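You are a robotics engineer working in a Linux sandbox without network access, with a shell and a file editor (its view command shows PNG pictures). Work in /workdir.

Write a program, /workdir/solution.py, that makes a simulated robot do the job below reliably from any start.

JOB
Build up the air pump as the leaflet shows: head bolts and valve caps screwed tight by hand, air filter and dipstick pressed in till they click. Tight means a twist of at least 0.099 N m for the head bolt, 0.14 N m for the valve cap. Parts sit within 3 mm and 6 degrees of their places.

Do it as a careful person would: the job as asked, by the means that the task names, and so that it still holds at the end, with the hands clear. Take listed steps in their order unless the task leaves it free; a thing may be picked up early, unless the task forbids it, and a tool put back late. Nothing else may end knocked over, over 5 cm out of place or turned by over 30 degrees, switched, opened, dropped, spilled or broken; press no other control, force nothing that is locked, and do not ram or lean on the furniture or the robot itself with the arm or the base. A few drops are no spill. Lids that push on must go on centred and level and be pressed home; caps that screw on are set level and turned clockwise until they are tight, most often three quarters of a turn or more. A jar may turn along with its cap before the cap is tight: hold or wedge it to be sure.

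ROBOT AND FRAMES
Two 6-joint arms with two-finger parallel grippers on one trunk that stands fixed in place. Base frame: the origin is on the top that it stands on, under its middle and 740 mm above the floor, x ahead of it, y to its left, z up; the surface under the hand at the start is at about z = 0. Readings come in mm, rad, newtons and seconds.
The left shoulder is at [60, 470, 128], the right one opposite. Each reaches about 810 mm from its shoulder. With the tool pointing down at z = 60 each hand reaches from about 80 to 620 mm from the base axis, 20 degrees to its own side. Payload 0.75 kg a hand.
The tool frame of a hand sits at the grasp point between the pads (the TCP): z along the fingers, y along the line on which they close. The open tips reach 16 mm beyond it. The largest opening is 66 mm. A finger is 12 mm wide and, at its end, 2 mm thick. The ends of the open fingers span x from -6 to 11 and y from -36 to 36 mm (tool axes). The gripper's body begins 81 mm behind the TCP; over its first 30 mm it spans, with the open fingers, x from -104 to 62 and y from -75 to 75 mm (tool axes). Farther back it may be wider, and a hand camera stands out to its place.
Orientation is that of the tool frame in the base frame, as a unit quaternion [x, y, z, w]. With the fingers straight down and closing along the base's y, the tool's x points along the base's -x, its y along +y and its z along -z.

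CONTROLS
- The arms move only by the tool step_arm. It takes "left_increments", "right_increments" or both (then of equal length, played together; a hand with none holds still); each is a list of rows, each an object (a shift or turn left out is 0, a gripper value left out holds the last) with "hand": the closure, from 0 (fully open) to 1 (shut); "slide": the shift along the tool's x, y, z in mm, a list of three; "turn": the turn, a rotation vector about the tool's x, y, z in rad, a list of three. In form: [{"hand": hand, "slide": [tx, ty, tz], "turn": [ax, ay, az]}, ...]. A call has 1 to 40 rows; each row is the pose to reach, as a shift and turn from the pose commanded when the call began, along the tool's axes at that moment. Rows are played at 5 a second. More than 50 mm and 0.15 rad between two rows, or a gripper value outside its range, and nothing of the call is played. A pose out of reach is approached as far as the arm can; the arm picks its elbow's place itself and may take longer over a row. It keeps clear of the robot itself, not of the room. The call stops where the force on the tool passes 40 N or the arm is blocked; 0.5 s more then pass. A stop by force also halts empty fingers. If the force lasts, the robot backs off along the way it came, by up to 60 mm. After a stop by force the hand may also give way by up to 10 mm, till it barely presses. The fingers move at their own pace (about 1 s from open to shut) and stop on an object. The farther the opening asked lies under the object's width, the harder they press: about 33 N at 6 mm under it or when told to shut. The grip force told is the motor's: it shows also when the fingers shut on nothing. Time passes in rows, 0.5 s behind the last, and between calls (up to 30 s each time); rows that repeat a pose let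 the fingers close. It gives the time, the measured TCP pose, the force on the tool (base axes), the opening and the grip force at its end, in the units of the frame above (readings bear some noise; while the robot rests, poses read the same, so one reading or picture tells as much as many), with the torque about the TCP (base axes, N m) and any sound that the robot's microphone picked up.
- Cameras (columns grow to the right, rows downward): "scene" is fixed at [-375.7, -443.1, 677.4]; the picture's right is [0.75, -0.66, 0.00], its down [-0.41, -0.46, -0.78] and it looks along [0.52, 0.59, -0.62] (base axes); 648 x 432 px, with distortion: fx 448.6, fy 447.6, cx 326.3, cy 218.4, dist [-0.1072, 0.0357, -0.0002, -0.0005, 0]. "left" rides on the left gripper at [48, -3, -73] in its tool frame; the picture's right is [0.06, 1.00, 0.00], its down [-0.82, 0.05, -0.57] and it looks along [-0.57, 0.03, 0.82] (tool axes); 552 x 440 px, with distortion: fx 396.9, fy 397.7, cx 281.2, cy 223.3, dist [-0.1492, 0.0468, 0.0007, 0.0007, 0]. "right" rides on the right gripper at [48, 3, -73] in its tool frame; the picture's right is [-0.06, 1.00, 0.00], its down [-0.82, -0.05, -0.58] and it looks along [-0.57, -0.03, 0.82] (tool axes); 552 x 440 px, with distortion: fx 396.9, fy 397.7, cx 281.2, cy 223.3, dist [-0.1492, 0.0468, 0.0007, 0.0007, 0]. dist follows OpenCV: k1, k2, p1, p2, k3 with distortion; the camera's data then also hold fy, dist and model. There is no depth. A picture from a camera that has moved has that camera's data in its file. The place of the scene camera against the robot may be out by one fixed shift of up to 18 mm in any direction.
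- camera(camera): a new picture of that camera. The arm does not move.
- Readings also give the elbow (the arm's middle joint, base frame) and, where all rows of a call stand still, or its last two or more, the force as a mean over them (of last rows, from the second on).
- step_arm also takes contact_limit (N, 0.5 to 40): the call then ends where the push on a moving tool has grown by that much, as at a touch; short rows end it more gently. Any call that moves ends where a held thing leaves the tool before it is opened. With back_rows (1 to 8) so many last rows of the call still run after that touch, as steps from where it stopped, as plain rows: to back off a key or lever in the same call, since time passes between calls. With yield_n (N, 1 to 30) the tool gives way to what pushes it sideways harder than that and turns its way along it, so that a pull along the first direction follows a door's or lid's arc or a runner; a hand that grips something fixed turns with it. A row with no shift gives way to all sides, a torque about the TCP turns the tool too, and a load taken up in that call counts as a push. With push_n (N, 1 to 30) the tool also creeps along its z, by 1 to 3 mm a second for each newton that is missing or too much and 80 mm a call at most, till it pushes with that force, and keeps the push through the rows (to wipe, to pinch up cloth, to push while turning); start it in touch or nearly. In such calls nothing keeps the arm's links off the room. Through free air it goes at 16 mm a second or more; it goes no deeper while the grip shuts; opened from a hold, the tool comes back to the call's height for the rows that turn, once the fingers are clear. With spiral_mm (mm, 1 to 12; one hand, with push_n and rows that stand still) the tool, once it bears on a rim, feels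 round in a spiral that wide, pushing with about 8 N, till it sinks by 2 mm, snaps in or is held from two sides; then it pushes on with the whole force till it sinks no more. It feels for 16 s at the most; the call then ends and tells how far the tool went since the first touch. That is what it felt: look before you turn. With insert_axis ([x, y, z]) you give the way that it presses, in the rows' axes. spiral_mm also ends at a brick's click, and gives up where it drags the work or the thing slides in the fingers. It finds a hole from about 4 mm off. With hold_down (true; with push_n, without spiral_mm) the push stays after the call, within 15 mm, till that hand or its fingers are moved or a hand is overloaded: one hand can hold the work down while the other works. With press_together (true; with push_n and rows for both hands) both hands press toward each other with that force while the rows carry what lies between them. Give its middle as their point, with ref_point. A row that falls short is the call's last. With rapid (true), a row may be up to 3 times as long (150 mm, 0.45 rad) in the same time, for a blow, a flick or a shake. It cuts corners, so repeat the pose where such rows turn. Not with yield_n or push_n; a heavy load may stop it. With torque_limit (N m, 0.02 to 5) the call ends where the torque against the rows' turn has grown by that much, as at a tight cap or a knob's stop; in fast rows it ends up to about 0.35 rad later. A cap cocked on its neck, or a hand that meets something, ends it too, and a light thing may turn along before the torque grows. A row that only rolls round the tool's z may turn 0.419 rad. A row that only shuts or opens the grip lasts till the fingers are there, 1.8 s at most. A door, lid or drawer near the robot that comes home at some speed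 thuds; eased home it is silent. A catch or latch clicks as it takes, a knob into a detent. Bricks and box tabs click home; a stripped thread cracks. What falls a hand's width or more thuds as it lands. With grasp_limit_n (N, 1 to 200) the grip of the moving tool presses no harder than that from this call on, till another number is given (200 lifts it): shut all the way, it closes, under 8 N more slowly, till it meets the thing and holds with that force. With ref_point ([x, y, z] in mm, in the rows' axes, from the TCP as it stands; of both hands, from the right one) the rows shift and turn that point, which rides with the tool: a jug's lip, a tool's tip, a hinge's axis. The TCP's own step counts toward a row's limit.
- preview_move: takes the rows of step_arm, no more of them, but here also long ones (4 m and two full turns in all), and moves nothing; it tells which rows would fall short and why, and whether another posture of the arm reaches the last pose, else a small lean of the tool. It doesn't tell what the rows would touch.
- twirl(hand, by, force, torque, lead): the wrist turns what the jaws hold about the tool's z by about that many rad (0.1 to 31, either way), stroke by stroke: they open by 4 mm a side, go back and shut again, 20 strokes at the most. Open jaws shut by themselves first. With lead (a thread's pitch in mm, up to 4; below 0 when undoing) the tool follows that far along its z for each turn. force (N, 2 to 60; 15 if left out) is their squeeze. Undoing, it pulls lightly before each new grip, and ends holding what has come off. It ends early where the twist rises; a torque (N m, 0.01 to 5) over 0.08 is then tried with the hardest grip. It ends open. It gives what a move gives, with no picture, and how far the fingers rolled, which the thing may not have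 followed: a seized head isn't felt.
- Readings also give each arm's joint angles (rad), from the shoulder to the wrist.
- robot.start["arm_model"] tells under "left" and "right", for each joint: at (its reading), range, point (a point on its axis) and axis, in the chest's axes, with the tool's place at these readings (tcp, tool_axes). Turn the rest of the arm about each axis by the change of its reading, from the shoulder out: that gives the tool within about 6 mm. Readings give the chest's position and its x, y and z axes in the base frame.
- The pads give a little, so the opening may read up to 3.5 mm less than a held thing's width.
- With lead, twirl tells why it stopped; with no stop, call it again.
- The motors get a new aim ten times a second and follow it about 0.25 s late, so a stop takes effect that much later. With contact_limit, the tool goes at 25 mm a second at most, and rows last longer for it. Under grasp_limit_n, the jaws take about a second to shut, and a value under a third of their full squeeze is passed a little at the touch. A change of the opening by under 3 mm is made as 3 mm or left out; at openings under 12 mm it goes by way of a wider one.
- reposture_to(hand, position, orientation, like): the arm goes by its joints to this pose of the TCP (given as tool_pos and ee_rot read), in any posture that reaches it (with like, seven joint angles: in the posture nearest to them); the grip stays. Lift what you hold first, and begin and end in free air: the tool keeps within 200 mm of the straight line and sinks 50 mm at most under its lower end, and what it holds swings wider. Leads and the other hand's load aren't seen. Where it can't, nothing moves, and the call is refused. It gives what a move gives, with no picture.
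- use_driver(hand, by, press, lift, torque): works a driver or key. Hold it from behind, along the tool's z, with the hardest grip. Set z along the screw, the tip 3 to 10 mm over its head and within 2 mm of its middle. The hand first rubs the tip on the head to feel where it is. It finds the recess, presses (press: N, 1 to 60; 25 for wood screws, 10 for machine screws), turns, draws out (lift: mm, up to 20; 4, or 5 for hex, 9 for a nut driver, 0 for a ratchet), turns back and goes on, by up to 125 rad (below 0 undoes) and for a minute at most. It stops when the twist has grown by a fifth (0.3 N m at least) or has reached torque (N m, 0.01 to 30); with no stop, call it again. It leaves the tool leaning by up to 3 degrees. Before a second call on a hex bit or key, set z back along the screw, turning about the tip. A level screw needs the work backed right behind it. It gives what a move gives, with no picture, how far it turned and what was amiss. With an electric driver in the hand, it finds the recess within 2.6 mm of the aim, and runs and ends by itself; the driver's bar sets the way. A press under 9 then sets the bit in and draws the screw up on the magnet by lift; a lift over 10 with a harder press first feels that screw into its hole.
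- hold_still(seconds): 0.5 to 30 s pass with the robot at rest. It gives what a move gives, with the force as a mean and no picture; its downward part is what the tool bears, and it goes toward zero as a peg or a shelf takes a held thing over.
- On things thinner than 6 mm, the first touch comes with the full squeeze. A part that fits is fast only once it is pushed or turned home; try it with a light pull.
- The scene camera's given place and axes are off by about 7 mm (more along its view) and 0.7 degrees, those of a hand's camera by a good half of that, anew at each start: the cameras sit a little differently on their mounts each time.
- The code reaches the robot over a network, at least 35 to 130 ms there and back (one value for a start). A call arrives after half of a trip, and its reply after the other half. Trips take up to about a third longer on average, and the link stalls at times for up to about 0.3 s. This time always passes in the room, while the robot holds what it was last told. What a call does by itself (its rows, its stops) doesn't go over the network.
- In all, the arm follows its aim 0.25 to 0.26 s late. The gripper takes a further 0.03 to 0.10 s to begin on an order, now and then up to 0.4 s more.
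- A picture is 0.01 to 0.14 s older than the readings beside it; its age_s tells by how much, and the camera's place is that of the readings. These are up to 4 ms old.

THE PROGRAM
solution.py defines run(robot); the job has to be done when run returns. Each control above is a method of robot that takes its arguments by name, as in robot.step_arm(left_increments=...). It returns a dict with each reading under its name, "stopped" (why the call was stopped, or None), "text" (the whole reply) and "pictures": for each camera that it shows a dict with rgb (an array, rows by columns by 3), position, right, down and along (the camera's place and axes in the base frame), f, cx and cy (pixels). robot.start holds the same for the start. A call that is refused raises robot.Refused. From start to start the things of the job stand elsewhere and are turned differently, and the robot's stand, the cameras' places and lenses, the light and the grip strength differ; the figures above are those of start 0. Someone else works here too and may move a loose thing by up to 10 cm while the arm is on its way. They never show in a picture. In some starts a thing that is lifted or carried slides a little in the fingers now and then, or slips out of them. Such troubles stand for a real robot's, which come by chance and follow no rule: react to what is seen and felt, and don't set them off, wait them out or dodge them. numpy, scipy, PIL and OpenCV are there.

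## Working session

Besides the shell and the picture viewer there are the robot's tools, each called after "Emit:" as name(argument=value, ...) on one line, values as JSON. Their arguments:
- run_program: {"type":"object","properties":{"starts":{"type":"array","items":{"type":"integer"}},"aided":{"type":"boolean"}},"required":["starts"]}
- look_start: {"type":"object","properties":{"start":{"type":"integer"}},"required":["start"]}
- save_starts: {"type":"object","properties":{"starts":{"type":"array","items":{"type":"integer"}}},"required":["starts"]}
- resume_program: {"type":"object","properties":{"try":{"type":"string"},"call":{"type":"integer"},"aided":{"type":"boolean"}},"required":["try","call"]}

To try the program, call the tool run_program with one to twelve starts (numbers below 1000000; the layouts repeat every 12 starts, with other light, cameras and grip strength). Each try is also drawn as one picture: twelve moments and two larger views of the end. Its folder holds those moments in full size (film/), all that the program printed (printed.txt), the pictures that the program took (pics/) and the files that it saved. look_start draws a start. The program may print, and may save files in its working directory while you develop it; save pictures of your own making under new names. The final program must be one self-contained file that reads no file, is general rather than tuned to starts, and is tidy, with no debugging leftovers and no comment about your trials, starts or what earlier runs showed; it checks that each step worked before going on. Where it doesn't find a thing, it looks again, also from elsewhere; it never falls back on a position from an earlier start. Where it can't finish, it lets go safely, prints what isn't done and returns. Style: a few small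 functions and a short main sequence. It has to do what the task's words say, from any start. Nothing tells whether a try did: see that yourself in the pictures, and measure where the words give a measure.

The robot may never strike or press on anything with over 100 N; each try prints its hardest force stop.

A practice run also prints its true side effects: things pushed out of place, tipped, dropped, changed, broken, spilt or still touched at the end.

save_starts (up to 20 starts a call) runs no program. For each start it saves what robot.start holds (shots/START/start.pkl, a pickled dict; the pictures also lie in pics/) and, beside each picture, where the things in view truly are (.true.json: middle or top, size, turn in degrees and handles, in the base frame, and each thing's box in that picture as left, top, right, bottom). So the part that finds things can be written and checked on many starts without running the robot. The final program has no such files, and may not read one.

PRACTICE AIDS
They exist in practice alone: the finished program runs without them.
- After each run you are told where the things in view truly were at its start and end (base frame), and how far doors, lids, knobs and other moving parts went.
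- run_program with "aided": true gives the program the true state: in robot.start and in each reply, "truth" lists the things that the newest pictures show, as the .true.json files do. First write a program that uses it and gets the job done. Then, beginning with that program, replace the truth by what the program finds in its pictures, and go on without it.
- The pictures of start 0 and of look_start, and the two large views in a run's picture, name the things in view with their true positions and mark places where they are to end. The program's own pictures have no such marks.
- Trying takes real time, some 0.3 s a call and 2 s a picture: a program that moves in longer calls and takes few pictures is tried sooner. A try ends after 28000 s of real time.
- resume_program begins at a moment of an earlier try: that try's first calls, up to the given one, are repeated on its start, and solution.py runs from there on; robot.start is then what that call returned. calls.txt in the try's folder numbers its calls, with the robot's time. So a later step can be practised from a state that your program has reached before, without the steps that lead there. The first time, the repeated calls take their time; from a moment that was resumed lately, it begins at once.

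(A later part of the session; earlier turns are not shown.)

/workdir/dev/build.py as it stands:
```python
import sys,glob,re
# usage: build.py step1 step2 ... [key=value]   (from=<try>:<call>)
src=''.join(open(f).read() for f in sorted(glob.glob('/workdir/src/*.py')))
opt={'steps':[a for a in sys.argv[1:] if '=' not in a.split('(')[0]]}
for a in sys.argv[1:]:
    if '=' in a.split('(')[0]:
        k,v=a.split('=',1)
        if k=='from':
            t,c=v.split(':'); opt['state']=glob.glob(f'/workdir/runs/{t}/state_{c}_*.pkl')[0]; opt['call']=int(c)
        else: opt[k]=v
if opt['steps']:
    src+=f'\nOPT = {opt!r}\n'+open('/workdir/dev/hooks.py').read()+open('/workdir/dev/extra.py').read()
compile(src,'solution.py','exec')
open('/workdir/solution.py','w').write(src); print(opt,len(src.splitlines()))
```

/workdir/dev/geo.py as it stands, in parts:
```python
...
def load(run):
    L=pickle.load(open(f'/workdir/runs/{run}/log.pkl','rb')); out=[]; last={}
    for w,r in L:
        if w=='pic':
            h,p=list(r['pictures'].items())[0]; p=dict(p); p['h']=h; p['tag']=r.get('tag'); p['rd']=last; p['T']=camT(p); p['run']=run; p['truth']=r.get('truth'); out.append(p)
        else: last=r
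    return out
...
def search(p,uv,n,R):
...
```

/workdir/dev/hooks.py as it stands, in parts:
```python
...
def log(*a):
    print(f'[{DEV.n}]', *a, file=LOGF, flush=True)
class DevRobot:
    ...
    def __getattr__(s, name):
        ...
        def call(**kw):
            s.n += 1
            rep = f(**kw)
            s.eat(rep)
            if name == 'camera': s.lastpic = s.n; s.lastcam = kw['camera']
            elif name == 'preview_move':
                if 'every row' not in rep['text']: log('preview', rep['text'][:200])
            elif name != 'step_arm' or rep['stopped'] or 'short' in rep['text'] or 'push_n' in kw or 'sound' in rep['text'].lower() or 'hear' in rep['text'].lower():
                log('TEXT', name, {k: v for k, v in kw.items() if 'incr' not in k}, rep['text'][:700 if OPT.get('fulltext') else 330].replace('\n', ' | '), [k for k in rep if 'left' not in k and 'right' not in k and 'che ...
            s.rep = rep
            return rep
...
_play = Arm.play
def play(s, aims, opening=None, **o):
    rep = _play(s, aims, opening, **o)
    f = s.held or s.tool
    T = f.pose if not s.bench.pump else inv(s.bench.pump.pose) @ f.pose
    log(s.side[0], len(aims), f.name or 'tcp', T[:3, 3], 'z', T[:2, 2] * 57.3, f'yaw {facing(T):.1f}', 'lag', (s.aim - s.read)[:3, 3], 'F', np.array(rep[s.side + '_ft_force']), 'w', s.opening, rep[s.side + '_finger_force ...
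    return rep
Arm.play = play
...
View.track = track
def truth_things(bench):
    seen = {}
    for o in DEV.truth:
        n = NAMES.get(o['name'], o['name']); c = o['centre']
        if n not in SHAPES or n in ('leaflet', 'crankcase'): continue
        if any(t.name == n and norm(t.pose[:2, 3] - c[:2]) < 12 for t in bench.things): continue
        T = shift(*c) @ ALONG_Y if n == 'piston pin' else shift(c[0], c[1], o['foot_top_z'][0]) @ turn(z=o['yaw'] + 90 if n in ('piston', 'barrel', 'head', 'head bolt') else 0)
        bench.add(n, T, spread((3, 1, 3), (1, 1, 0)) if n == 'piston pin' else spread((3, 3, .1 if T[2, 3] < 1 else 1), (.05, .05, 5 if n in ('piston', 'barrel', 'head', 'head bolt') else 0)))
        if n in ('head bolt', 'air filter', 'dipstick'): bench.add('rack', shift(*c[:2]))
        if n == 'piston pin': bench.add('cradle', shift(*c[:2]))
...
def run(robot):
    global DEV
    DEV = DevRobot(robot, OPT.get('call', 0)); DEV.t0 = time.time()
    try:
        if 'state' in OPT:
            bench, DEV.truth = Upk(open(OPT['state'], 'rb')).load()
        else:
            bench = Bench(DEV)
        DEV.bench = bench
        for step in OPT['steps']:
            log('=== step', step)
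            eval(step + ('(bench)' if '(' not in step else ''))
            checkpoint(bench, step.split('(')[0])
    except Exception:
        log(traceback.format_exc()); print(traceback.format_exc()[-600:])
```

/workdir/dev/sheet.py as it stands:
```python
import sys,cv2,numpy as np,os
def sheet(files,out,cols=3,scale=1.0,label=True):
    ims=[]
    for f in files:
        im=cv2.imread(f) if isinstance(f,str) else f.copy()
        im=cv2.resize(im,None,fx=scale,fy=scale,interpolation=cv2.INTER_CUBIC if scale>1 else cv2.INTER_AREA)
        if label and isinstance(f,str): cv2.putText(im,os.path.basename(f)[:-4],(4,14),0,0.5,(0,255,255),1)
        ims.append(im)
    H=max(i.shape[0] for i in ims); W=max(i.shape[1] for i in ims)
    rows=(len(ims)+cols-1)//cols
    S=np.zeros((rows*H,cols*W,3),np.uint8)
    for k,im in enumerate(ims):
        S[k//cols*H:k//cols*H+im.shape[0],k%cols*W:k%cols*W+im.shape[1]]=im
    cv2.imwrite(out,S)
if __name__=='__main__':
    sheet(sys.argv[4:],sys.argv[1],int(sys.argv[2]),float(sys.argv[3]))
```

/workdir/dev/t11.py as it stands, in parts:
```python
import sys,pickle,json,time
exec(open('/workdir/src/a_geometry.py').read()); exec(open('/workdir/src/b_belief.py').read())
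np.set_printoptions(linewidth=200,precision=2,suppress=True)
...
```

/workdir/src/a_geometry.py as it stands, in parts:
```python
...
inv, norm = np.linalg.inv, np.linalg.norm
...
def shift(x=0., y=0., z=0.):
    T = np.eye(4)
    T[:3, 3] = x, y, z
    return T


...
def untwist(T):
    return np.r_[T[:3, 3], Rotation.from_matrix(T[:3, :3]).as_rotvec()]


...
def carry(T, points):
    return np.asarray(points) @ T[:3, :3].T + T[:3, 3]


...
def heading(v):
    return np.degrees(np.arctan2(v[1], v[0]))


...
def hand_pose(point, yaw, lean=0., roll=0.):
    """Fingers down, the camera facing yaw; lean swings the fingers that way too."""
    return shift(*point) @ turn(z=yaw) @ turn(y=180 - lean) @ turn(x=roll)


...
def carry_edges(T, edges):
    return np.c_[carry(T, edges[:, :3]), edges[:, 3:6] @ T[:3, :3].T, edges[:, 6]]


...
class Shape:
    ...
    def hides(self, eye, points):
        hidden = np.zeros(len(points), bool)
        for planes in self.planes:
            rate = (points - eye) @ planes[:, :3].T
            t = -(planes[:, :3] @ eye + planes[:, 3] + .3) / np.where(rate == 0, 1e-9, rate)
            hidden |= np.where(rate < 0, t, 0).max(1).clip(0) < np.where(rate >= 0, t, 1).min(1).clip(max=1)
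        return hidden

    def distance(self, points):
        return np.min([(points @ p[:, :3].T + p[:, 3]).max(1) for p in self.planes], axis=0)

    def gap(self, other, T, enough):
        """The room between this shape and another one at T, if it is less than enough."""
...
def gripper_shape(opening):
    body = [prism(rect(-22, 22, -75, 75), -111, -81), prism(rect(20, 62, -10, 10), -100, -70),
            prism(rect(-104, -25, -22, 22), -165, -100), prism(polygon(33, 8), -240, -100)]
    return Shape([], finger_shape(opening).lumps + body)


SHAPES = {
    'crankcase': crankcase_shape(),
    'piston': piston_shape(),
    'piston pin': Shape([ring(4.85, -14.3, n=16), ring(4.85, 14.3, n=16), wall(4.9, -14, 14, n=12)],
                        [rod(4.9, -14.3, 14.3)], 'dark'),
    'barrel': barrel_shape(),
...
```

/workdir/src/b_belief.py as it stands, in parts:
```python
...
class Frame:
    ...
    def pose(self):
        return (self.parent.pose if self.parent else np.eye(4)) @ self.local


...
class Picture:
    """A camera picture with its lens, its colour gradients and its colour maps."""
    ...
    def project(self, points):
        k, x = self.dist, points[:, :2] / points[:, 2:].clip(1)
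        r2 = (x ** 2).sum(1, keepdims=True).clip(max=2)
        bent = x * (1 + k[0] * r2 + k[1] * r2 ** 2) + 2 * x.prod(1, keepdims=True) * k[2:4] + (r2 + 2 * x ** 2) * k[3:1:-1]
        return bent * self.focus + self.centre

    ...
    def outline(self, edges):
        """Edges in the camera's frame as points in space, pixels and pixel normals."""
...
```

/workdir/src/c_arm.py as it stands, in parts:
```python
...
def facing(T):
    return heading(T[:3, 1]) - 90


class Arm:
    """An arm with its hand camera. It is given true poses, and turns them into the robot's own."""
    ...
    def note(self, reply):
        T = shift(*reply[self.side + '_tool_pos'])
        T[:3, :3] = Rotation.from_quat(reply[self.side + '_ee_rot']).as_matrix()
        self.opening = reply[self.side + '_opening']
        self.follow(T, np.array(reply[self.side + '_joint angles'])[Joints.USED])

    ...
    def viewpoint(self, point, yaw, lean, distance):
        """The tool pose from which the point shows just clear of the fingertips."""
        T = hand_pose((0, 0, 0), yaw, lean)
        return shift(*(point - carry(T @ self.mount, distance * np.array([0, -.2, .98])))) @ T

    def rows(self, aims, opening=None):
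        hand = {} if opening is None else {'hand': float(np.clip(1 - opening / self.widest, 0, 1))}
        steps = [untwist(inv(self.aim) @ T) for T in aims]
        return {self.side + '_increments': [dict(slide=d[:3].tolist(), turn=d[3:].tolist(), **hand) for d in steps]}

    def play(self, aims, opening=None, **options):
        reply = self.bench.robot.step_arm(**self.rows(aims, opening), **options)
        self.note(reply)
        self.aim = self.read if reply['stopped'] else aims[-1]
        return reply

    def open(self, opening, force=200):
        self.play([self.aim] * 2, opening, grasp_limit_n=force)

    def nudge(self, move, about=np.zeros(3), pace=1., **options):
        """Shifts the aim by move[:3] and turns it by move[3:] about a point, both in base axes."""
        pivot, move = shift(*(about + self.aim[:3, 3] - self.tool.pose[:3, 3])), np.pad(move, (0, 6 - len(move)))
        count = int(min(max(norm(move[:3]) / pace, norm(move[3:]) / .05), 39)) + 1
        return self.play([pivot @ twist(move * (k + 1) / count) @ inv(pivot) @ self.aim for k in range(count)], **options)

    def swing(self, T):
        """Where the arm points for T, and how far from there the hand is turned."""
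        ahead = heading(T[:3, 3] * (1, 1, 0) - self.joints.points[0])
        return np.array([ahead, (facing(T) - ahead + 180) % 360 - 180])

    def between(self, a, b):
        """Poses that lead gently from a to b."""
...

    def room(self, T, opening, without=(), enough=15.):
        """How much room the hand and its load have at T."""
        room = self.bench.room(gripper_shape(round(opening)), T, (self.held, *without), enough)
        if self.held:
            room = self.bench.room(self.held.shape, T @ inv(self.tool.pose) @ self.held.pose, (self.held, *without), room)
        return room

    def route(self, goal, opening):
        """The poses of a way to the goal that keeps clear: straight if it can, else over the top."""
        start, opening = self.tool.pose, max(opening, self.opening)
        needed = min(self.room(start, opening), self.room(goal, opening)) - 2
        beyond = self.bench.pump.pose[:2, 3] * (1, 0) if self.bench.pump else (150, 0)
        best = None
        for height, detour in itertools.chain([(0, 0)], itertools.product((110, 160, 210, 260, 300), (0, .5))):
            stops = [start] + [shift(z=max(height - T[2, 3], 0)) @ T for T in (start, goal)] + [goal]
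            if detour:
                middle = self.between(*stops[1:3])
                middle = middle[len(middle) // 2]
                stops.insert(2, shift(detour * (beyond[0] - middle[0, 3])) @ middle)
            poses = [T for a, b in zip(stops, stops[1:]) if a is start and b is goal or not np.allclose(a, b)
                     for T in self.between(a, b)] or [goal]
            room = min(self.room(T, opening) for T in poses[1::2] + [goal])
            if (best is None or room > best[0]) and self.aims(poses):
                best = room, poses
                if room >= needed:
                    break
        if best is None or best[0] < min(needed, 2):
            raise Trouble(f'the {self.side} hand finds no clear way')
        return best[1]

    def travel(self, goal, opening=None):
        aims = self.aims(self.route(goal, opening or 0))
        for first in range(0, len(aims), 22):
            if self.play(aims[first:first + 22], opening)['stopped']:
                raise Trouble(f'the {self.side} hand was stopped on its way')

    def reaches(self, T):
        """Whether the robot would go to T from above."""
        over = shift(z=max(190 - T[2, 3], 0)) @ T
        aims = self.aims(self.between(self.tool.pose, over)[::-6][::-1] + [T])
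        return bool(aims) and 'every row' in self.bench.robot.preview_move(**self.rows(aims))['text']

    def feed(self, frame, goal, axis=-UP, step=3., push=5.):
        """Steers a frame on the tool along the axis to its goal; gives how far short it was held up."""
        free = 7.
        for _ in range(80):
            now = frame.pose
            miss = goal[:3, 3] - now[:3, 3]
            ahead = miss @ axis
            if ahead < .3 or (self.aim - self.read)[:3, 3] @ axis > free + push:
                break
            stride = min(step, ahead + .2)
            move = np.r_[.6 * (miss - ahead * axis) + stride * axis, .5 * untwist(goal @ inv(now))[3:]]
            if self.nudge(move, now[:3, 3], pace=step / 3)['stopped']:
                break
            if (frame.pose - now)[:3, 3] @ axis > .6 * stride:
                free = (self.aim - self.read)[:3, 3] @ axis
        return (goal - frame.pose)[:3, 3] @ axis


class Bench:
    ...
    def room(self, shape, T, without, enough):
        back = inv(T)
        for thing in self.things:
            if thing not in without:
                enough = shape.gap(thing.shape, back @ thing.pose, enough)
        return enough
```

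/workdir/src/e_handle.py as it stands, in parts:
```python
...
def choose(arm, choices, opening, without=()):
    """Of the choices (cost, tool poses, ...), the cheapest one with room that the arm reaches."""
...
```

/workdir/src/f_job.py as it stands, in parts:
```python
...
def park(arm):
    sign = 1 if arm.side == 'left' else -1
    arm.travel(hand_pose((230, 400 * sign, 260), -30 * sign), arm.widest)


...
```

View /workdir/v/s.png

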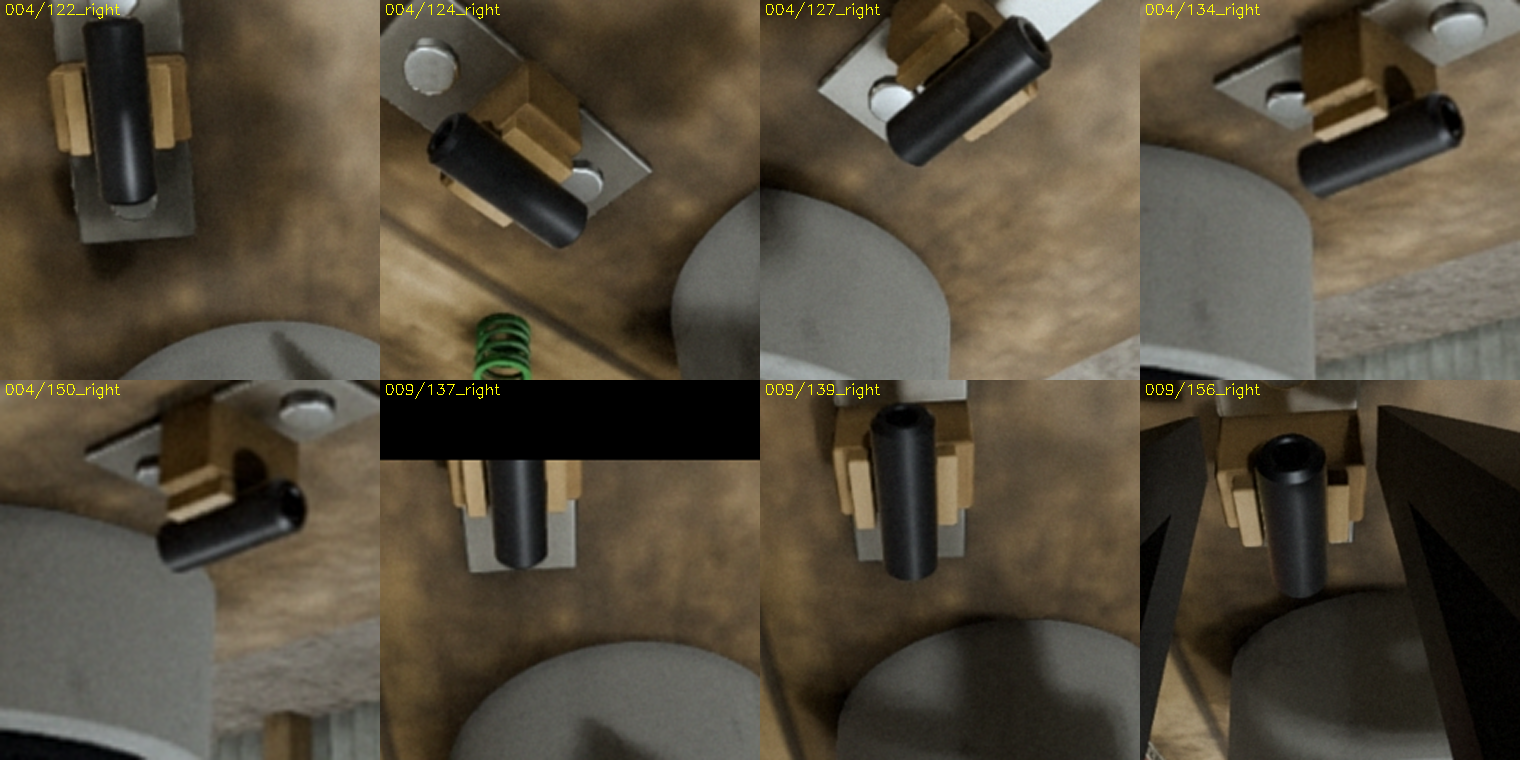

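```bash
cd /workdir; df -h . | tail -1; python - <<'E'
s=open('dev/hooks.py').read()
s=s.replace("def truth_things(","""_look = Arm.look
LOOKS = []
def flush_look():
    if LOOKS and 'v' in LOOKS[-1]:
        v = LOOKS[-1].pop('v'); LOOKS[-1].update(cam=v.camera.pose, things=[(t.name, t.pose) for t in v.things], tool=v.camera.parent.pose)
def look(s):
    flush_look(); v = _look(s)
    LOOKS.append(dict(n=DEV.n, side=s.side, v=v, opening=s.opening, truth=DEV.newtruth, held=s.held and s.held.name)); return v
Arm.look = look
def truth_things(""")
s=s.replace("    rep = _play(s, aims","    flush_look(); rep = _play(s, aims")
s=s.replace("""print(traceback.format_exc()[-600:])
""","""print(traceback.format_exc()[-300:])
    flush_look(); pickle.dump(LOOKS, open('looks.pkl', 'wb'))
""")
s=s.replace("f'yaw {facing(T):.1f}'","f'yaw {(facing(T)+180)%360-180:.1f}'")
open('dev/hooks.py','w').write(s)
E
cat > dev/extra.py <<'E'
def orbit(bench):
    for arm, names in ((bench.right, ['piston pin', 'valve', 'valve spring', 'valve cap', 'head bolt']), (bench.left, ['air filter', 'dipstick'])):
        park(bench.left if arm is bench.right else bench.right)
        for name in names:
            c = [t for t in bench.things if t.name == name]
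            part = max(c, key=lambda t: min(norm(t.pose[:2, 3] - o.pose[:2, 3]) for o in bench.things if o is not t and o.name not in ('rack', 'cradle')))
            mid = carry(part.pose, part.shape.middle); ahead = arm.swing(part.pose)[0]
            if name == 'head bolt': mid[2] += 20
            done = []
            for lean, dist in ((-30, 135), (0, 125), (20, 125), (20, 125), (38, 130), (38, 130)):
                ch = [(abs(dy) / 30 + 10 * sum(abs(dy - d) < 60 for d in done), [arm.viewpoint(mid, ahead + dy, lean, dist + 25 * (name in ('head bolt', 'air filter')))], dy) for dy in range(-150, 151, 15)]
                ch = [c for c in ch if c[1][0][2, 3] > 35 and carry(c[1][0], [62, 0, -70])[2] > 25 and arm.room(c[1][0], 66) > 10]
                try:
                    _, (T,), dy = choose(arm, ch, 66); done.append(dy)
                    arm.travel(T, 66); v = arm.look(); LOOKS[-1]['tag'] = name; LOOKS[-1]['part'] = part.pose
                except Trouble as e: log(name, e)
E
python dev/build.py orbit from=008_start0:56
```

```text
/dev/vda        252G  1.9G   80G   3% /
{'steps': ['orbit'], 'state': '/workdir/runs/008_start0/state_56_dev_setup.pkl', 'call': 56} 1031
```

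Emit:
resume_program(try="008_start0", call=56)

```text
start 0: the program ran to its end; ended at 176 s after 53 calls; force stops 0; side effects: none; picture: runs/010_start0/film.png
truly, at the start (base frame, mm): piston middle [0.0, 104.0, 17.0], turned -96.0 degrees; piston pin middle [25.0, -100.0, 21.0], turned 1.0 degrees; cylinder barrel middle [24.0, 270.0, 28.0], turned -77.0 degrees; cylinder head middle [148.0, 226.0, 14.0], turned -98.0 degrees; brass valve middle [27.0, -173.0, 7.0], turned -67.0 degrees; valve spring middle [75.0, -56.0, 8.0], turned -68.0 degrees; brass valve middle [103.0, -141.0, 7.0], turned -115.0 degrees; valve spring middle [48.0, -248.0, 8.0], turned -115.0 degrees; head bolt middle [210.0, -131.0, 57.0], turned -90.0 degrees; head bolt middle [210.0, -167.0, 57.0], turned -90.0 degrees; head bolt middle [210.0, -203.0, 57.0], turned -90.0 degrees; head bolt middle [210.0, -239.0, 57.0], turned -90.0 degrees; valve cap middle [244.0, -33.0, 11.0], turned -55.0 degrees; valve cap middle [120.0, -198.0, 11.0], turned -68.0 degrees; air filter middle [220.0, 336.0, 50.0], turned -90.0 degrees; dipstick middle [220.0, 274.0, 26.0], turned -90.0 degrees
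truly, at the end (base frame, mm): piston middle [0.0, 104.0, 17.0], turned -96.0 degrees; piston pin middle [25.0, -100.0, 21.0], turned 1.0 degrees; cylinder barrel middle [24.0, 270.0, 28.0], turned -77.0 degrees; cylinder head middle [148.0, 226.0, 14.0], turned -98.0 degrees; brass valve middle [27.0, -173.0, 7.0], turned -67.0 degrees; valve spring middle [75.0, -56.0, 8.0], turned -68.0 degrees; brass valve middle [103.0, -141.0, 7.0], turned -115.0 degrees; valve spring middle [48.0, -248.0, 8.0], turned -115.0 degrees; head bolt middle [210.0, -131.0, 57.0], turned -90.0 degrees; head bolt middle [210.0, -167.0, 57.0], turned -90.0 degrees; head bolt middle [210.0, -203.0, 57.0], turned -90.0 degrees; head bolt middle [210.0, -239.0, 57.0], turned -90.0 degrees; valve cap middle [244.0, -33.0, 11.0], turned -55.0 degrees; air filter middle [220.0, 336.0, 50.0], turned -90.0 degrees; dipstick middle [220.0, 274.0, 26.0], turned -90.0 degrees; crankcase middle [147.0, 51.0, 46.0], turned -90.0 degrees
lution.py", line 912, in call
    rep = f(**kw)
           ~~~~~~~~~~~~^^
Refused: row 1 steps farther than a row can; nothing moved
```

```bash
cd /workdir; cut -c1-230 runs/010_start0/log.txt | grep -v preview | tail -32
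```

```text
[96] r 1 tcp [-135.20 -207.10   51.39] z [ 12.04 -14.98] yaw -53.8 lag [-0.61 -1.04 -3.61] F [-0.20  1.30  2.10] w 65.9 0.0
[101] r 22 tcp [-135.16 -239.58   44.43] z [25.76 20.44] yaw 38.8 lag [-4.05 -1.36  0.96] F [-3.00  2.80 -1.70] w 65.9 0.0
[102] r 10 tcp [-138.83 -248.77   42.91] z [15.05 32.44] yaw 66.0 lag [-1.90 -1.89  0.15] F [-2.00  2.50 -1.70] w 65.9 0.0
[105] TEXT step_arm {} clock: 175.1 | left_tool_pos: [230.3, 405.5, 261.7] | left_ee_rot: [0.254, 0.967, 0.026, 0.002] | left_ft_force: [-1.1, -0.7, 0.7] | left_moment: [-0.05, -0.01, -0.02] | left_opening: 65.9 | left_finger_forc
[105] r 22 tcp [-130.19 -240.88   44.01] z [-4.80 35.84] yaw 98.5 lag [26.03  9.54 -1.13] F [-1.40  3.30  0.40] w 65.9 0.0
[106] TEXT step_arm {} clock: 175.8 | left_tool_pos: [230.3, 405.5, 261.7] | left_ee_rot: [0.254, 0.967, 0.026, 0.002] | left_ft_force: [0.3, 0.0, -0.5] | left_moment: [-0.03, -0.01, 0.0] | left_opening: 65.9 | left_finger_force: 
[106] r 6 tcp [-130.30 -241.01   43.97] z [-4.82 35.84] yaw 98.6 lag [32.51 12.99 -0.87] F [-0.50  2.60  0.40] w 65.9 0.1
[109] Traceback (most recent call last):
  File "solution.py", line 1011, in run
    eval(step + ('(bench)' if '(' not in step else ''))
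    ~~~~^^^^^^^^^^^^^^^^^^^^^^^^^^^^^^^^^^^^^^^^^^^^^^^
  File "<string>", line 1, in <module>
  File "solution.py", line 1030, in orbit
    arm.travel(T, 66); v = arm.look(); LOOKS[-1]['tag'] = name; LOOKS[-1]['part'] = part.pose
    ~~~~~~~~~~^^^^^^^
  File "solution.py", line 679, in travel
    if self.play(aims[first:first + 22], opening)['stopped']:
       ~~~~~~~~~^^^^^^^^^^^^^^^^^^^^^^^^^^^^^^^^^
  File "solution.py", line 926, in play
    flush_look(); rep = _play(s, aims, opening, **o)
                        ~~~~~^^^^^^^^^^^^^^^^^^^^^^^
  File "solution.py", line 598, in play
    reply = self.bench.robot.step_arm(**self.rows(aims, opening), **options)
  File "solution.py", line 912, in call
    rep = f(**kw)
           ~~~~~~~~~~~~^^
Refused: row 1 steps farther than a row can; nothing moved
```

```bash
cd /workdir; grep preview runs/010_start0/log.txt | head -5; python - <<'E'
s=open('dev/hooks.py').read()
a=s.index("                log('TEXT', name,"); b=s.index("\n",a)
s=s[:a]+"                log('TEXT', name, {k: v for k, v in kw.items() if 'incr' not in k}, ' | '.join(l for l in rep['text'].split('\\n') if not l.startswith(('left_', 'right_', 'chest', 'clock')))[:600])"+s[b:]
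open('dev/hooks.py','w').write(s)
E
cat > dev/extra.py <<'E'
def selfmap(bench):
    rng = np.random.default_rng(1); out = []
    for arm, sign in ((bench.right, -1), (bench.left, 1)):
        park(bench.left if sign < 0 else bench.right)
        arm.travel(hand_pose((130, 130 * sign, 200), -90 * sign), 66)
        for k in range(330):
            while True:
                a, r = rng.uniform(-10, 130), rng.uniform(60, 170)
                T = hand_pose((r * np.cos(np.radians(a)), sign * r * np.sin(np.radians(a)), rng.choice([18, 30, 55, 90, 150, 220])), rng.uniform(-180, 180), rng.choice([-30, -15, 0, 0, 0, 15, 30, 45]))
                g = gripper_shape(66).gap(SHAPES['mast'], inv(T), 70)
                if -8 < g < 60 and arm.aims([T]): break
            over = shift(z=max(190 - T[2, 3], 0)) @ T
            aims = arm.aims(arm.between(arm.tool.pose, over)[::-6][::-1] + [T])
            if aims:
                out.append((arm.side, aims[-1], g, len(aims), DEV.robot.preview_move(**arm.rows(aims))['text']))
    pickle.dump(out, open('selfmap.pkl', 'wb'))
    arm = bench.left
    arm.travel(hand_pose((0, 160, 120), -90), 66)
    arm.nudge(np.array([0, -70., -60]), pace=10)
    arm.nudge(np.array([0, 0., 0]), pace=10)
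    arm.nudge(np.array([0, 20., 0]), pace=10)
    arm.nudge(np.array([0, 40., 0]), pace=10)
    T = arm.read
    q = list(DEV.rep['left_joint angles'])
    r = DEV.reposture_to(hand='left', position=list(T[:3, 3] + [0, 0, 3]), orientation=list(Rotation.from_matrix(T[:3, :3]).as_quat()), like=q)
    arm.note(r); arm.aim = shift(z=3) @ T
    arm.nudge(np.array([0, 0., 0]), pace=10)
    arm.nudge(np.array([0, 30., 20]), pace=10)
E
python dev/build.py selfmap from=008_start0:56
```

```text
[91] preview right hand would fall short: row 8 (row 8: joint 6 at its end (1 is at the shoulder); short by 38.0 mm and 1.641 rad; another posture of the arm reaches the last pose)
[92] preview right hand would fall short: row 7, 8, 9 (row 7: joint 6 at its end (1 is at the shoulder); short by 5.0 mm and 1.536 rad; another posture of the arm reaches the last pose)
[93] preview right hand would fall short: row 7, 8, 9, 10 (row 7: joint 6 at its end (1 is at the shoulder); short by 5.0 mm and 1.379 rad; another posture of the arm reaches the last pose)
[98] preview right hand would fall short: row 7, 8, 9, 10, 11 (row 7: joint 6 at its end (1 is at the shoulder); short by 8.0 mm and 2.443 rad; another posture of the arm reaches the last pose)
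[99] preview right hand would fall short: row 8, 9, 10, 11, 12 (row 8: joint 6 at its end (1 is at the shoulder); short by 7.0 mm and 2.147 rad; another posture of the arm reaches the last pose)
{'steps': ['selfmap'], 'state': '/workdir/runs/008_start0/state_56_dev_setup.pkl', 'call': 56} 1043
```

Emit:
resume_program(try="008_start0", call=56)

```text
start 0: the program ran to its end; ended at 172 s after 658 calls; force stops 0; side effects: none; picture: runs/011_start0/film.png
truly, at the start (base frame, mm): piston middle [0.0, 104.0, 17.0], turned -96.0 degrees; piston pin middle [25.0, -100.0, 21.0], turned 1.0 degrees; cylinder barrel middle [24.0, 270.0, 28.0], turned -77.0 degrees; cylinder head middle [148.0, 226.0, 14.0], turned -98.0 degrees; brass valve middle [27.0, -173.0, 7.0], turned -67.0 degrees; valve spring middle [75.0, -56.0, 8.0], turned -68.0 degrees; brass valve middle [103.0, -141.0, 7.0], turned -115.0 degrees; valve spring middle [48.0, -248.0, 8.0], turned -115.0 degrees; head bolt middle [210.0, -131.0, 57.0], turned -90.0 degrees; head bolt middle [210.0, -167.0, 57.0], turned -90.0 degrees; head bolt middle [210.0, -203.0, 57.0], turned -90.0 degrees; head bolt middle [210.0, -239.0, 57.0], turned -90.0 degrees; valve cap middle [244.0, -33.0, 11.0], turned -55.0 degrees; valve cap middle [120.0, -198.0, 11.0], turned -68.0 degrees; air filter middle [220.0, 336.0, 50.0], turned -90.0 degrees; dipstick middle [220.0, 274.0, 26.0], turned -90.0 degrees
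truly, at the end (base frame, mm): piston middle [0.0, 104.0, 17.0], turned -96.0 degrees; piston pin middle [25.0, -100.0, 21.0], turned 1.0 degrees; cylinder barrel middle [24.0, 270.0, 28.0], turned -77.0 degrees; cylinder head middle [148.0, 226.0, 14.0], turned -98.0 degrees; brass valve middle [27.0, -173.0, 7.0], turned -67.0 degrees; valve spring middle [75.0, -56.0, 8.0], turned -68.0 degrees; brass valve middle [103.0, -141.0, 7.0], turned -115.0 degrees; valve spring middle [48.0, -248.0, 8.0], turned -115.0 degrees; head bolt middle [210.0, -131.0, 57.0], turned -90.0 degrees; head bolt middle [210.0, -167.0, 57.0], turned -90.0 degrees; head bolt middle [210.0, -203.0, 57.0], turned -90.0 degrees; head bolt middle [210.0, -239.0, 57.0], turned -90.0 degrees; valve cap middle [244.0, -33.0, 11.0], turned -55.0 degrees; valve cap middle [120.0, -198.0, 11.0], turned -68.0 degrees; air filter middle [220.0, 336.0, 50.0], turned -90.0 degrees; dipstick middle [220.0, 274.0, 26.0], turned -90.0 degrees
checkpoint selfmap 68
```

```bash
cd /workdir; grep -v preview runs/011_start0/log.txt | cut -c1-420 | tail -16; python - <<'E'
import pickle,re,collections
exec(open('src/a_geometry.py').read())
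D=pickle.load(open('runs/011_start0/selfmap.pkl','rb'))
print(collections.Counter(re.sub(r'[\d.,]+ ?','',d[4]) for d in D).most_common(8))
rows=[]
for side,T,g,n,t in D:
    if 'joint' in t: continue
    m=re.search(r'fall short: row ([\d, ]+)',t)
    bad=bool(m) and str(n) in m.group(1).replace(' ','').split(',')
    rows.append((g,bad,T))
for lo in range(-8,60,4):
    r=[b for g,b,_ in rows if lo<=g<lo+4]; print(lo,sum(r),len(r),end=' | ')
pickle.dump(rows,open('dev/selfrows.pkl','wb'))
E
```

```text
[56] === step selfmap
[57] l 19 tcp [ 76.18 350.11 262.43] z [-0.27  0.05] yaw -30.4 lag [0.41 0.86 0.57] F [ 1.30 -0.70  1.20] w 65.9 0.2
[58] r 15 tcp [ -23.79 -183.64  203.53] z [0.31 0.15] yaw 89.8 lag [-0.05  4.63 -0.56] F [-1.00 -3.90 -1.20] w 65.9 0.1
[59] r 15 tcp [  75.48 -450.88  257.88] z [-0.40  0.67] yaw 30.0 lag [0.67 1.80 5.19] F [-0.40  0.50 -3.10] w 65.9 0.1
[60] l 15 tcp [-23.58  85.06 201.23] z [0.24 0.58] yaw -89.8 lag [-0.08 -4.01  1.68] F [-0.60  4.40 -0.90] w 65.9 0.1
[61] l 9 tcp [-151.90  110.26  124.00] z [ 0.59 -0.05] yaw -89.9 lag [-1.73  0.97 -1.08] F [-1.10 -0.50  2.10] w 65.9 0.0
[62] TEXT step_arm {} left hand out of reach, approached as far as the arm can: row 5 (row 5: the arm would meet the robot's body; short by 3.0 mm and 0.0 rad) | left joints allow a turn about the tool's z of: [0.0, -2.793]
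[62] l 10 tcp [-151.97   82.39   92.95] z [0.92 0.64] yaw -89.7 lag [ -1.23 -41.53 -29.88] F [ 0.50  2.90 -0.30] w 65.9 0.1
[63] l 1 tcp [-151.57   81.98   93.05] z [0.91 0.63] yaw -89.7 lag [ -1.63 -41.13 -29.98] F [ 0.30  4.10 -0.10] w 65.9 0.2
[64] l 3 tcp [-150.53   98.13   90.84] z [1.01 0.90] yaw -89.7 lag [ -2.73 -37.23 -27.88] F [-0.30 -4.40  0.00] w 65.9 0.1
[65] l 5 tcp [-151.61  137.89   90.70] z [1.05 0.81] yaw -89.6 lag [ -1.83 -36.73 -27.98] F [-1.10 -4.10 -0.10] w 65.9 0.2
[66] TEXT reposture_to {'hand': 'left', 'position': [np.float64(6.2), np.float64(183.8), np.float64(91.9)], 'orientation': [np.float64(0.7101800534682247), np.float64(0.703178278293186), np.float64(0.028007100700155354), np.float64(0.02000507192868239)], 'like': [1.799, -0.087, 0.0, 2.159, -0.072, 1.098, 0.253]} 
[67] l 1 tcp [-151.36  139.80   90.38] z [1.12 1.22] yaw -89.6 lag [-0.30 -1.90  3.30] F [-0.50  0.60 -0.10] w 65.9 0.0
[68] l 4 tcp [-151.62  167.31  109.10] z [1.27 1.70] yaw -89.9 lag [-0.50  1.00  4.40] F [-1.10 -3.40 -0.30] w 65.9 0.0
[68] === checkpoint selfmap 99s cpu 13
[('every row is in reach', 579), ("left hand would fall short: row (row : the arm would meet the robot's body; short by mm and rad; another posture of the arm reaches the last pose)", 19), ("right hand would fall short: row (row : the arm would meet the robot's body; short by mm and rad; another posture of the arm reaches the last pose)", 14), ("left hand would fall short: row (row : the arm would meet the robot's body; short by mm and rad; no clear posture reaches the last pose from here; it does with the tool turned by [--] rad about the base axes)", 8), ("right hand would fall short: row (row : the arm would meet the robot's body; short by mm and rad; no clear posture reaches the last pose from here; it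 does with the tool turned by [-] rad about the base axes)", 6), ("right hand would fall short: row (row : the arm would meet the robot's body; short by mm and rad; no clear posture reaches the last pose from here; it does with the tool turned by [] rad about the base axes)", 5), ("left hand would fall short: row (row : the arm would meet the robot's body; short by mm and rad; no clear posture reaches the last pose from here; it does with the tool turned by [---] rad about the base axes)", 5), ("left hand would fall short: row (row : the arm would meet the robot's body; short by mm and rad; no clear posture reaches the last pose from here; it does with the tool turned by [] rad about the base axes)", 3)]
-8 27 39 | -4 11 32 | 0 4 40 | 4 9 41 | 8 2 45 | 12 1 34 | 16 1 47 | 20 0 49 | 24 3 53 | 28 0 36 | 32 0 30 | 36 0 32 | 40 0 51 | 44 1 40 | 48 0 34 | 52 0 17 | 56 0 23 | 
```

```bash
cd /workdir; python - <<'E'
import pickle
exec(open('src/a_geometry.py').read())
np.set_printoptions(linewidth=200,precision=0,suppress=True)
rows=pickle.load(open('dev/selfrows.pkl','rb'))
G=gripper_shape(66); M=SHAPES['mast']
def near(T):
    d=M.distance(carry(T,G.cloud)); i=d.argmin(); return G.cloud[i],carry(T,G.cloud[i])
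for g,b,T in sorted(rows,key=lambda r:r[0]):
    if b and g>2 or (not b and g<-4): print('BAD' if b else 'ok ',round(g),T[:3,3],round(heading(T[:3,1])-90),round(np.degrees(np.arcsin(-T[2,0]))),*near(T))
E
```

```text
ok  -8 [  32. -104.   30.] -159 14 [ -3. -75. -81.] [ 20. -25. 106.]
ok  -8 [ -14. -104.   31.] -207 -3 [-23. -71. -70.] [ -5. -29.  99.]
ok  -7 [-24. -92. 148.] -4 -12 [ 22.  71. -42.] [-31. -19. 192.]
ok  -6 [  50. -103.   18.] -156 14 [-22. -75. -81.] [ 17. -31.  99.]
ok  -6 [-25. 104.  19.] 57 16 [ 22. -75. -87.] [ 10.  27. 100.]
ok  -6 [81. 83. 29.] -61 -29 [  3. -75. -81.] [29. 12. 97.]
ok  -5 [-36. -98.  91.] -171 -2 [ 22. -75. -93.] [-31. -19. 182.]
ok  -5 [101.  47.  96.] -29 47 [ 21. -67. -38.] [ 32.   8. 106.]
ok  -5 [50. 68. 90.] -64 1 [-23. -71. -42.] [ -6.  16. 129.]
ok  -5 [ 66. -95.  20.] -156 -17 [  6. -75. -92.] [ 14. -32. 108.]
ok  -4 [  53. -102.   19.] 0 2 [ 22.  75. -93.] [ 27. -24. 109.]
ok  -4 [88.  5. 57.] 25 17 [ 62.  10. -70.] [ 11. -18. 106.]
BAD 2 [-43. 123.  31.] -109 -1 [-104.   22. -165.] [-64.  19. 195.]
BAD 3 [-42. -72.  19.] -91 1 [ 62.  10. -70.] [-34.  -8.  88.]
BAD 4 [ 13.  68. 220.] -168 -3 [-104.   22. -120.] [-91.  26. 334.]
BAD 4 [ -88. -137.  153.] -243 -32 [  -0.  -33. -240.] [-126.  -14.  359.]
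BAD 5 [-61. 136. 151.] -114 -16 [ -78.   22. -165.] [-98.  21. 290.]
BAD 5 [-35.  92.  17.] 54 -14 [ 20. -63. -33.] [ 8. 47. 56.]
BAD 5 [-35.  91.  89.] -134 13 [-104.   22. -165.] [-67.  34. 274.]
BAD 6 [   0. -109.  153.] -215 -18 [ -78.  -22. -165.] [-91. -22. 287.]
BAD 6 [58. 10. 12.] -165 43 [ -1. -33.  16.] [38. 39.  2.]
BAD 6 [-56.  96.  28.] -205 13 [  22.   54. -111.] [-39.  25. 130.]
BAD 7 [  -3. -139.   21.] -242 -17 [ -78.  -22. -165.] [-45. -22. 156.]
BAD 10 [-52. 117.  20.] -138 -31 [-23.  71. -42.] [-35.  38.  48.]
BAD 11 [-32.  85.  24.] -11 47 [ -1. -34.  16.] [-26.  49.  15.]
BAD 12 [-31. 126.  94.] -149 -32 [ -16.   75. -111.] [-56.  27. 183.]
BAD 18 [-53. -99.  19.] -90 1 [ 62.  10. -70.] [-47. -35.  88.]
BAD 24 [-81. 114.  55.] -146 -2 [ -22.   75. -111.] [-62.  41. 168.]
BAD 26 [-96. 122. 224.] -168 -32 [ 22.  75. -81.] [-106.   47.  308.]
BAD 28 [-71.  89.  59.] -179 -33 [ 9. 34. 16.] [-55.  54.  52.]
BAD 47 [160.  15.  18.] -77 45 [-22. -75. -81.] [77. 38. 89.]
```

```bash
cd /workdir; python - <<'E'
s=open('src/c_arm.py').read()
s=s.replace('''        steps = [untwist(inv(self.aim) @ T) for T in aims]
''','''        steps = [untwist(inv(self.aim) @ T) for T in aims]
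        for last, step in zip(steps, steps[1:]):
            if norm(step[3:] - last[3:]) > np.pi:
                step[3:] *= 1 - 2 * np.pi / norm(step[3:])
''')
s=s.replace('''        self.aim = self.read if reply['stopped'] else aims[-1]
        return reply
''','''        done = not reply['stopped'] and 'out of reach' not in reply['text']
        self.aim = aims[-1] if done else self.read
        return done
''')
s=s.replace('''            if (best is None or room > best[0]) and self.aims(poses):''','''            if room > (best[0] if best else min(needed, 2)) and self.allows(poses):''')
s=s.replace("if best is None or best[0] < min(needed, 2):","if best is None:")
s=s.replace("if self.play(aims[first:first + 22], opening)['stopped']:","if not self.play(aims[first:first + 22], opening):")
a=s.index("    def reaches("); b=s.index("    def feed(")
s=s[:a]+'''    def reaches(self, T):
        """Whether the robot would go to T from above."""
        return self.allows(self.between(self.tool.pose, shift(z=max(190 - T[2, 3], 0)) @ T)[::-5][::-1] + [T])

'''+s[b:]
s=s.replace('''    def room(self, T, opening''','''    def allows(self, poses):
        aims = self.aims(poses)
        if aims is None:
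            return False
        return 'every row' in self.bench.robot.preview_move(**self.rows(aims[::-(len(aims) // 30 + 1)][::-1]))['text']

    def room(self, T, opening''')
s=s.replace("if self.nudge(move, now[:3, 3], pace=step / 3)['stopped']:","if not self.nudge(move, now[:3, 3], pace=step / 3):")
open('src/c_arm.py','w').write(s)
s=open('dev/hooks.py').read()
s=s.replace("flush_look(); rep = _play(s, aims, opening, **o)","flush_look(); done = _play(s, aims, opening, **o); rep = DEV.rep")
s=s.replace("rep[s.side + '_finger_force'])\n    return rep","rep[s.side + '_finger_force'])\n    return done")
open('dev/hooks.py','w').write(s)
E
cat > dev/extra.py <<'E'
def orbit(bench):
    for arm, names in ((bench.right, ['piston pin', 'valve', 'valve spring', 'valve cap', 'head bolt']), (bench.left, ['air filter', 'dipstick', 'piston', 'barrel', 'head'])):
        park(bench.left if arm is bench.right else bench.right)
        for name in names:
            c = [t for t in bench.things if t.name == name]
            part = max(c, key=lambda t: min(norm(t.pose[:2, 3] - o.pose[:2, 3]) for o in bench.things if o is not t and o.name not in ('rack', 'cradle')))
            mid = carry(part.pose, part.shape.middle); ahead = arm.swing(part.pose)[0]
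            if name == 'head bolt': mid[2] += 20
            done = []
            for lean, dist in ((-30, 135), (0, 125), (20, 125), (20, 125), (38, 130), (38, 130)):
                ch = [(abs(dy) / 30 + 10 * sum(abs(dy - d) < 60 for d in done), [arm.viewpoint(mid, ahead + dy, lean, dist + 35 * (name in ('head bolt', 'air filter', 'barrel', 'head')))], dy) for dy in range(-150, 151, 15)]
                ch = [c for c in ch if c[1][0][2, 3] > 35 and carry(c[1][0], [62, 0, -70])[2] > 25 and arm.room(c[1][0], 66) > 10]
                try:
                    _, (T,), dy = choose(arm, ch, 66); done.append(dy)
                    arm.travel(T, 66); v = arm.look(); LOOKS[-1]['tag'] = name; LOOKS[-1]['part'] = part.pose
                except Trouble as e: log(name, e)
E
python dev/build.py orbit from=008_start0:56
```

```text
{'steps': ['orbit'], 'state': '/workdir/runs/008_start0/state_56_dev_setup.pkl', 'call': 56} 1039
```

Emit:
resume_program(try="008_start0", call=56)

```text
start 0: the program ran to its end; ended at 572 s after 312 calls; force stops 0; side effects: none; picture: runs/012_start0/film.png
truly, at the start (base frame, mm): piston middle [0.0, 104.0, 17.0], turned -96.0 degrees; piston pin middle [25.0, -100.0, 21.0], turned 1.0 degrees; cylinder barrel middle [24.0, 270.0, 28.0], turned -77.0 degrees; cylinder head middle [148.0, 226.0, 14.0], turned -98.0 degrees; brass valve middle [27.0, -173.0, 7.0], turned -67.0 degrees; valve spring middle [75.0, -56.0, 8.0], turned -68.0 degrees; brass valve middle [103.0, -141.0, 7.0], turned -115.0 degrees; valve spring middle [48.0, -248.0, 8.0], turned -115.0 degrees; head bolt middle [210.0, -131.0, 57.0], turned -90.0 degrees; head bolt middle [210.0, -167.0, 57.0], turned -90.0 degrees; head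 bolt middle [210.0, -203.0, 57.0], turned -90.0 degrees; head bolt middle [210.0, -239.0, 57.0], turned -90.0 degrees; valve cap middle [244.0, -33.0, 11.0], turned -55.0 degrees; valve cap middle [120.0, -198.0, 11.0], turned -68.0 degrees; air filter middle [220.0, 336.0, 50.0], turned -90.0 degrees; dipstick middle [220.0, 274.0, 26.0], turned -90.0 degrees
truly, at the end (base frame, mm): piston middle [0.0, 104.0, 17.0], turned -96.0 degrees; piston pin middle [25.0, -100.0, 21.0], turned 1.0 degrees; cylinder barrel middle [24.0, 270.0, 28.0], turned -77.0 degrees; cylinder head middle [148.0, 226.0, 14.0], turned -98.0 degrees; brass valve middle [27.0, -173.0, 7.0], turned -67.0 degrees; valve spring middle [75.0, -56.0, 8.0], turned -68.0 degrees; brass valve middle [103.0, -141.0, 7.0], turned -115.0 degrees; valve spring middle [48.0, -248.0, 8.0], turned -115.0 degrees; head bolt middle [210.0, -131.0, 57.0], turned -90.0 degrees; head bolt middle [210.0, -167.0, 57.0], turned -90.0 degrees; head bolt middle [210.0, -203.0, 57.0], turned -90.0 degrees; head bolt middle [210.0, -239.0, 57.0], turned -90.0 degrees; valve cap middle [244.0, -33.0, 11.0], turned -55.0 degrees; valve cap middle [120.0, -198.0, 11.0], turned -68.0 degrees; air filter middle [220.0, 336.0, 50.0], turned -90.0 degrees; dipstick middle [220.0, 274.0, 26.0], turned -90.0 degrees
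checkpoint orbit 368
```

```bash
cd /workdir; cat > dev/lib.py <<'E'
import sys,pickle,json,glob,time,os
for _f in sorted(glob.glob('/workdir/src/*.py')): exec(compile(open(_f).read(),_f,'exec'))
np.set_printoptions(linewidth=200,precision=2,suppress=True)
sys.path.insert(0,'/workdir/dev')
from sheet import sheet
def load_pic(f):
    d=json.load(open(f[:-4]+'.json')); d['rgb']=cv2.imread(f)[...,::-1].copy(); return Picture(d)
def looks(run):
    L=pickle.load(open(f'/workdir/runs/{run}/looks.pkl','rb'))
    fs=sorted([f for f in glob.glob(f'/workdir/runs/{run}/pics/*.png') if 'scene' not in f],key=lambda f:int(os.path.basename(f).split('_')[0]))[-len(L):]
    for l,f in zip(L,fs): l['file']=f; assert l['side'] in os.path.basename(f),(l['n'],f)
    return L
def crop(pic,cam,point,half,size=250,edges=None,T=None,shape=None):
    P=carry(inv(cam),[point]); uv=pic.project(P)[0]; r=half*400/P[0,2]; k=size/2/r
    M=np.array([[-k,0,size/2+k*uv[0]],[0,-k,size/2+k*uv[1]]])
    im=cv2.warpAffine(pic.rgb[...,::-1],M,(size,size),flags=cv2.INTER_CUBIC)
    if shape is not None:
        pts,px,_=pic.outline(carry_edges(inv(cam)@T,shape.edges)); B=inv(inv(cam)@T)
        for p in px[~shape.hides(B[:3,3],carry(B,pts))]: cv2.circle(im,tuple(int(round(c*4)) for c in M@np.r_[p,1]),4,(255,255,0),-1,cv2.LINE_AA,2)
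    return im
E
python - <<'E'
exec(open('/workdir/dev/lib.py').read())
L=looks('012_start0'); ims=[]
for name,half in(('piston pin',20),('valve',13),('valve spring',13),('valve cap',22),('air filter',38),('dipstick',26)):
    r=[crop(load_pic(l['file']),l['cam'],carry(l['part'],SHAPES[name].middle),half,262) for l in L if l.get('tag')==name]
    ims+=r+[np.zeros_like(r[0])]*(6-len(r))
sheet(ims,'v/s.png',6)
E
```

```text
(no output)
```

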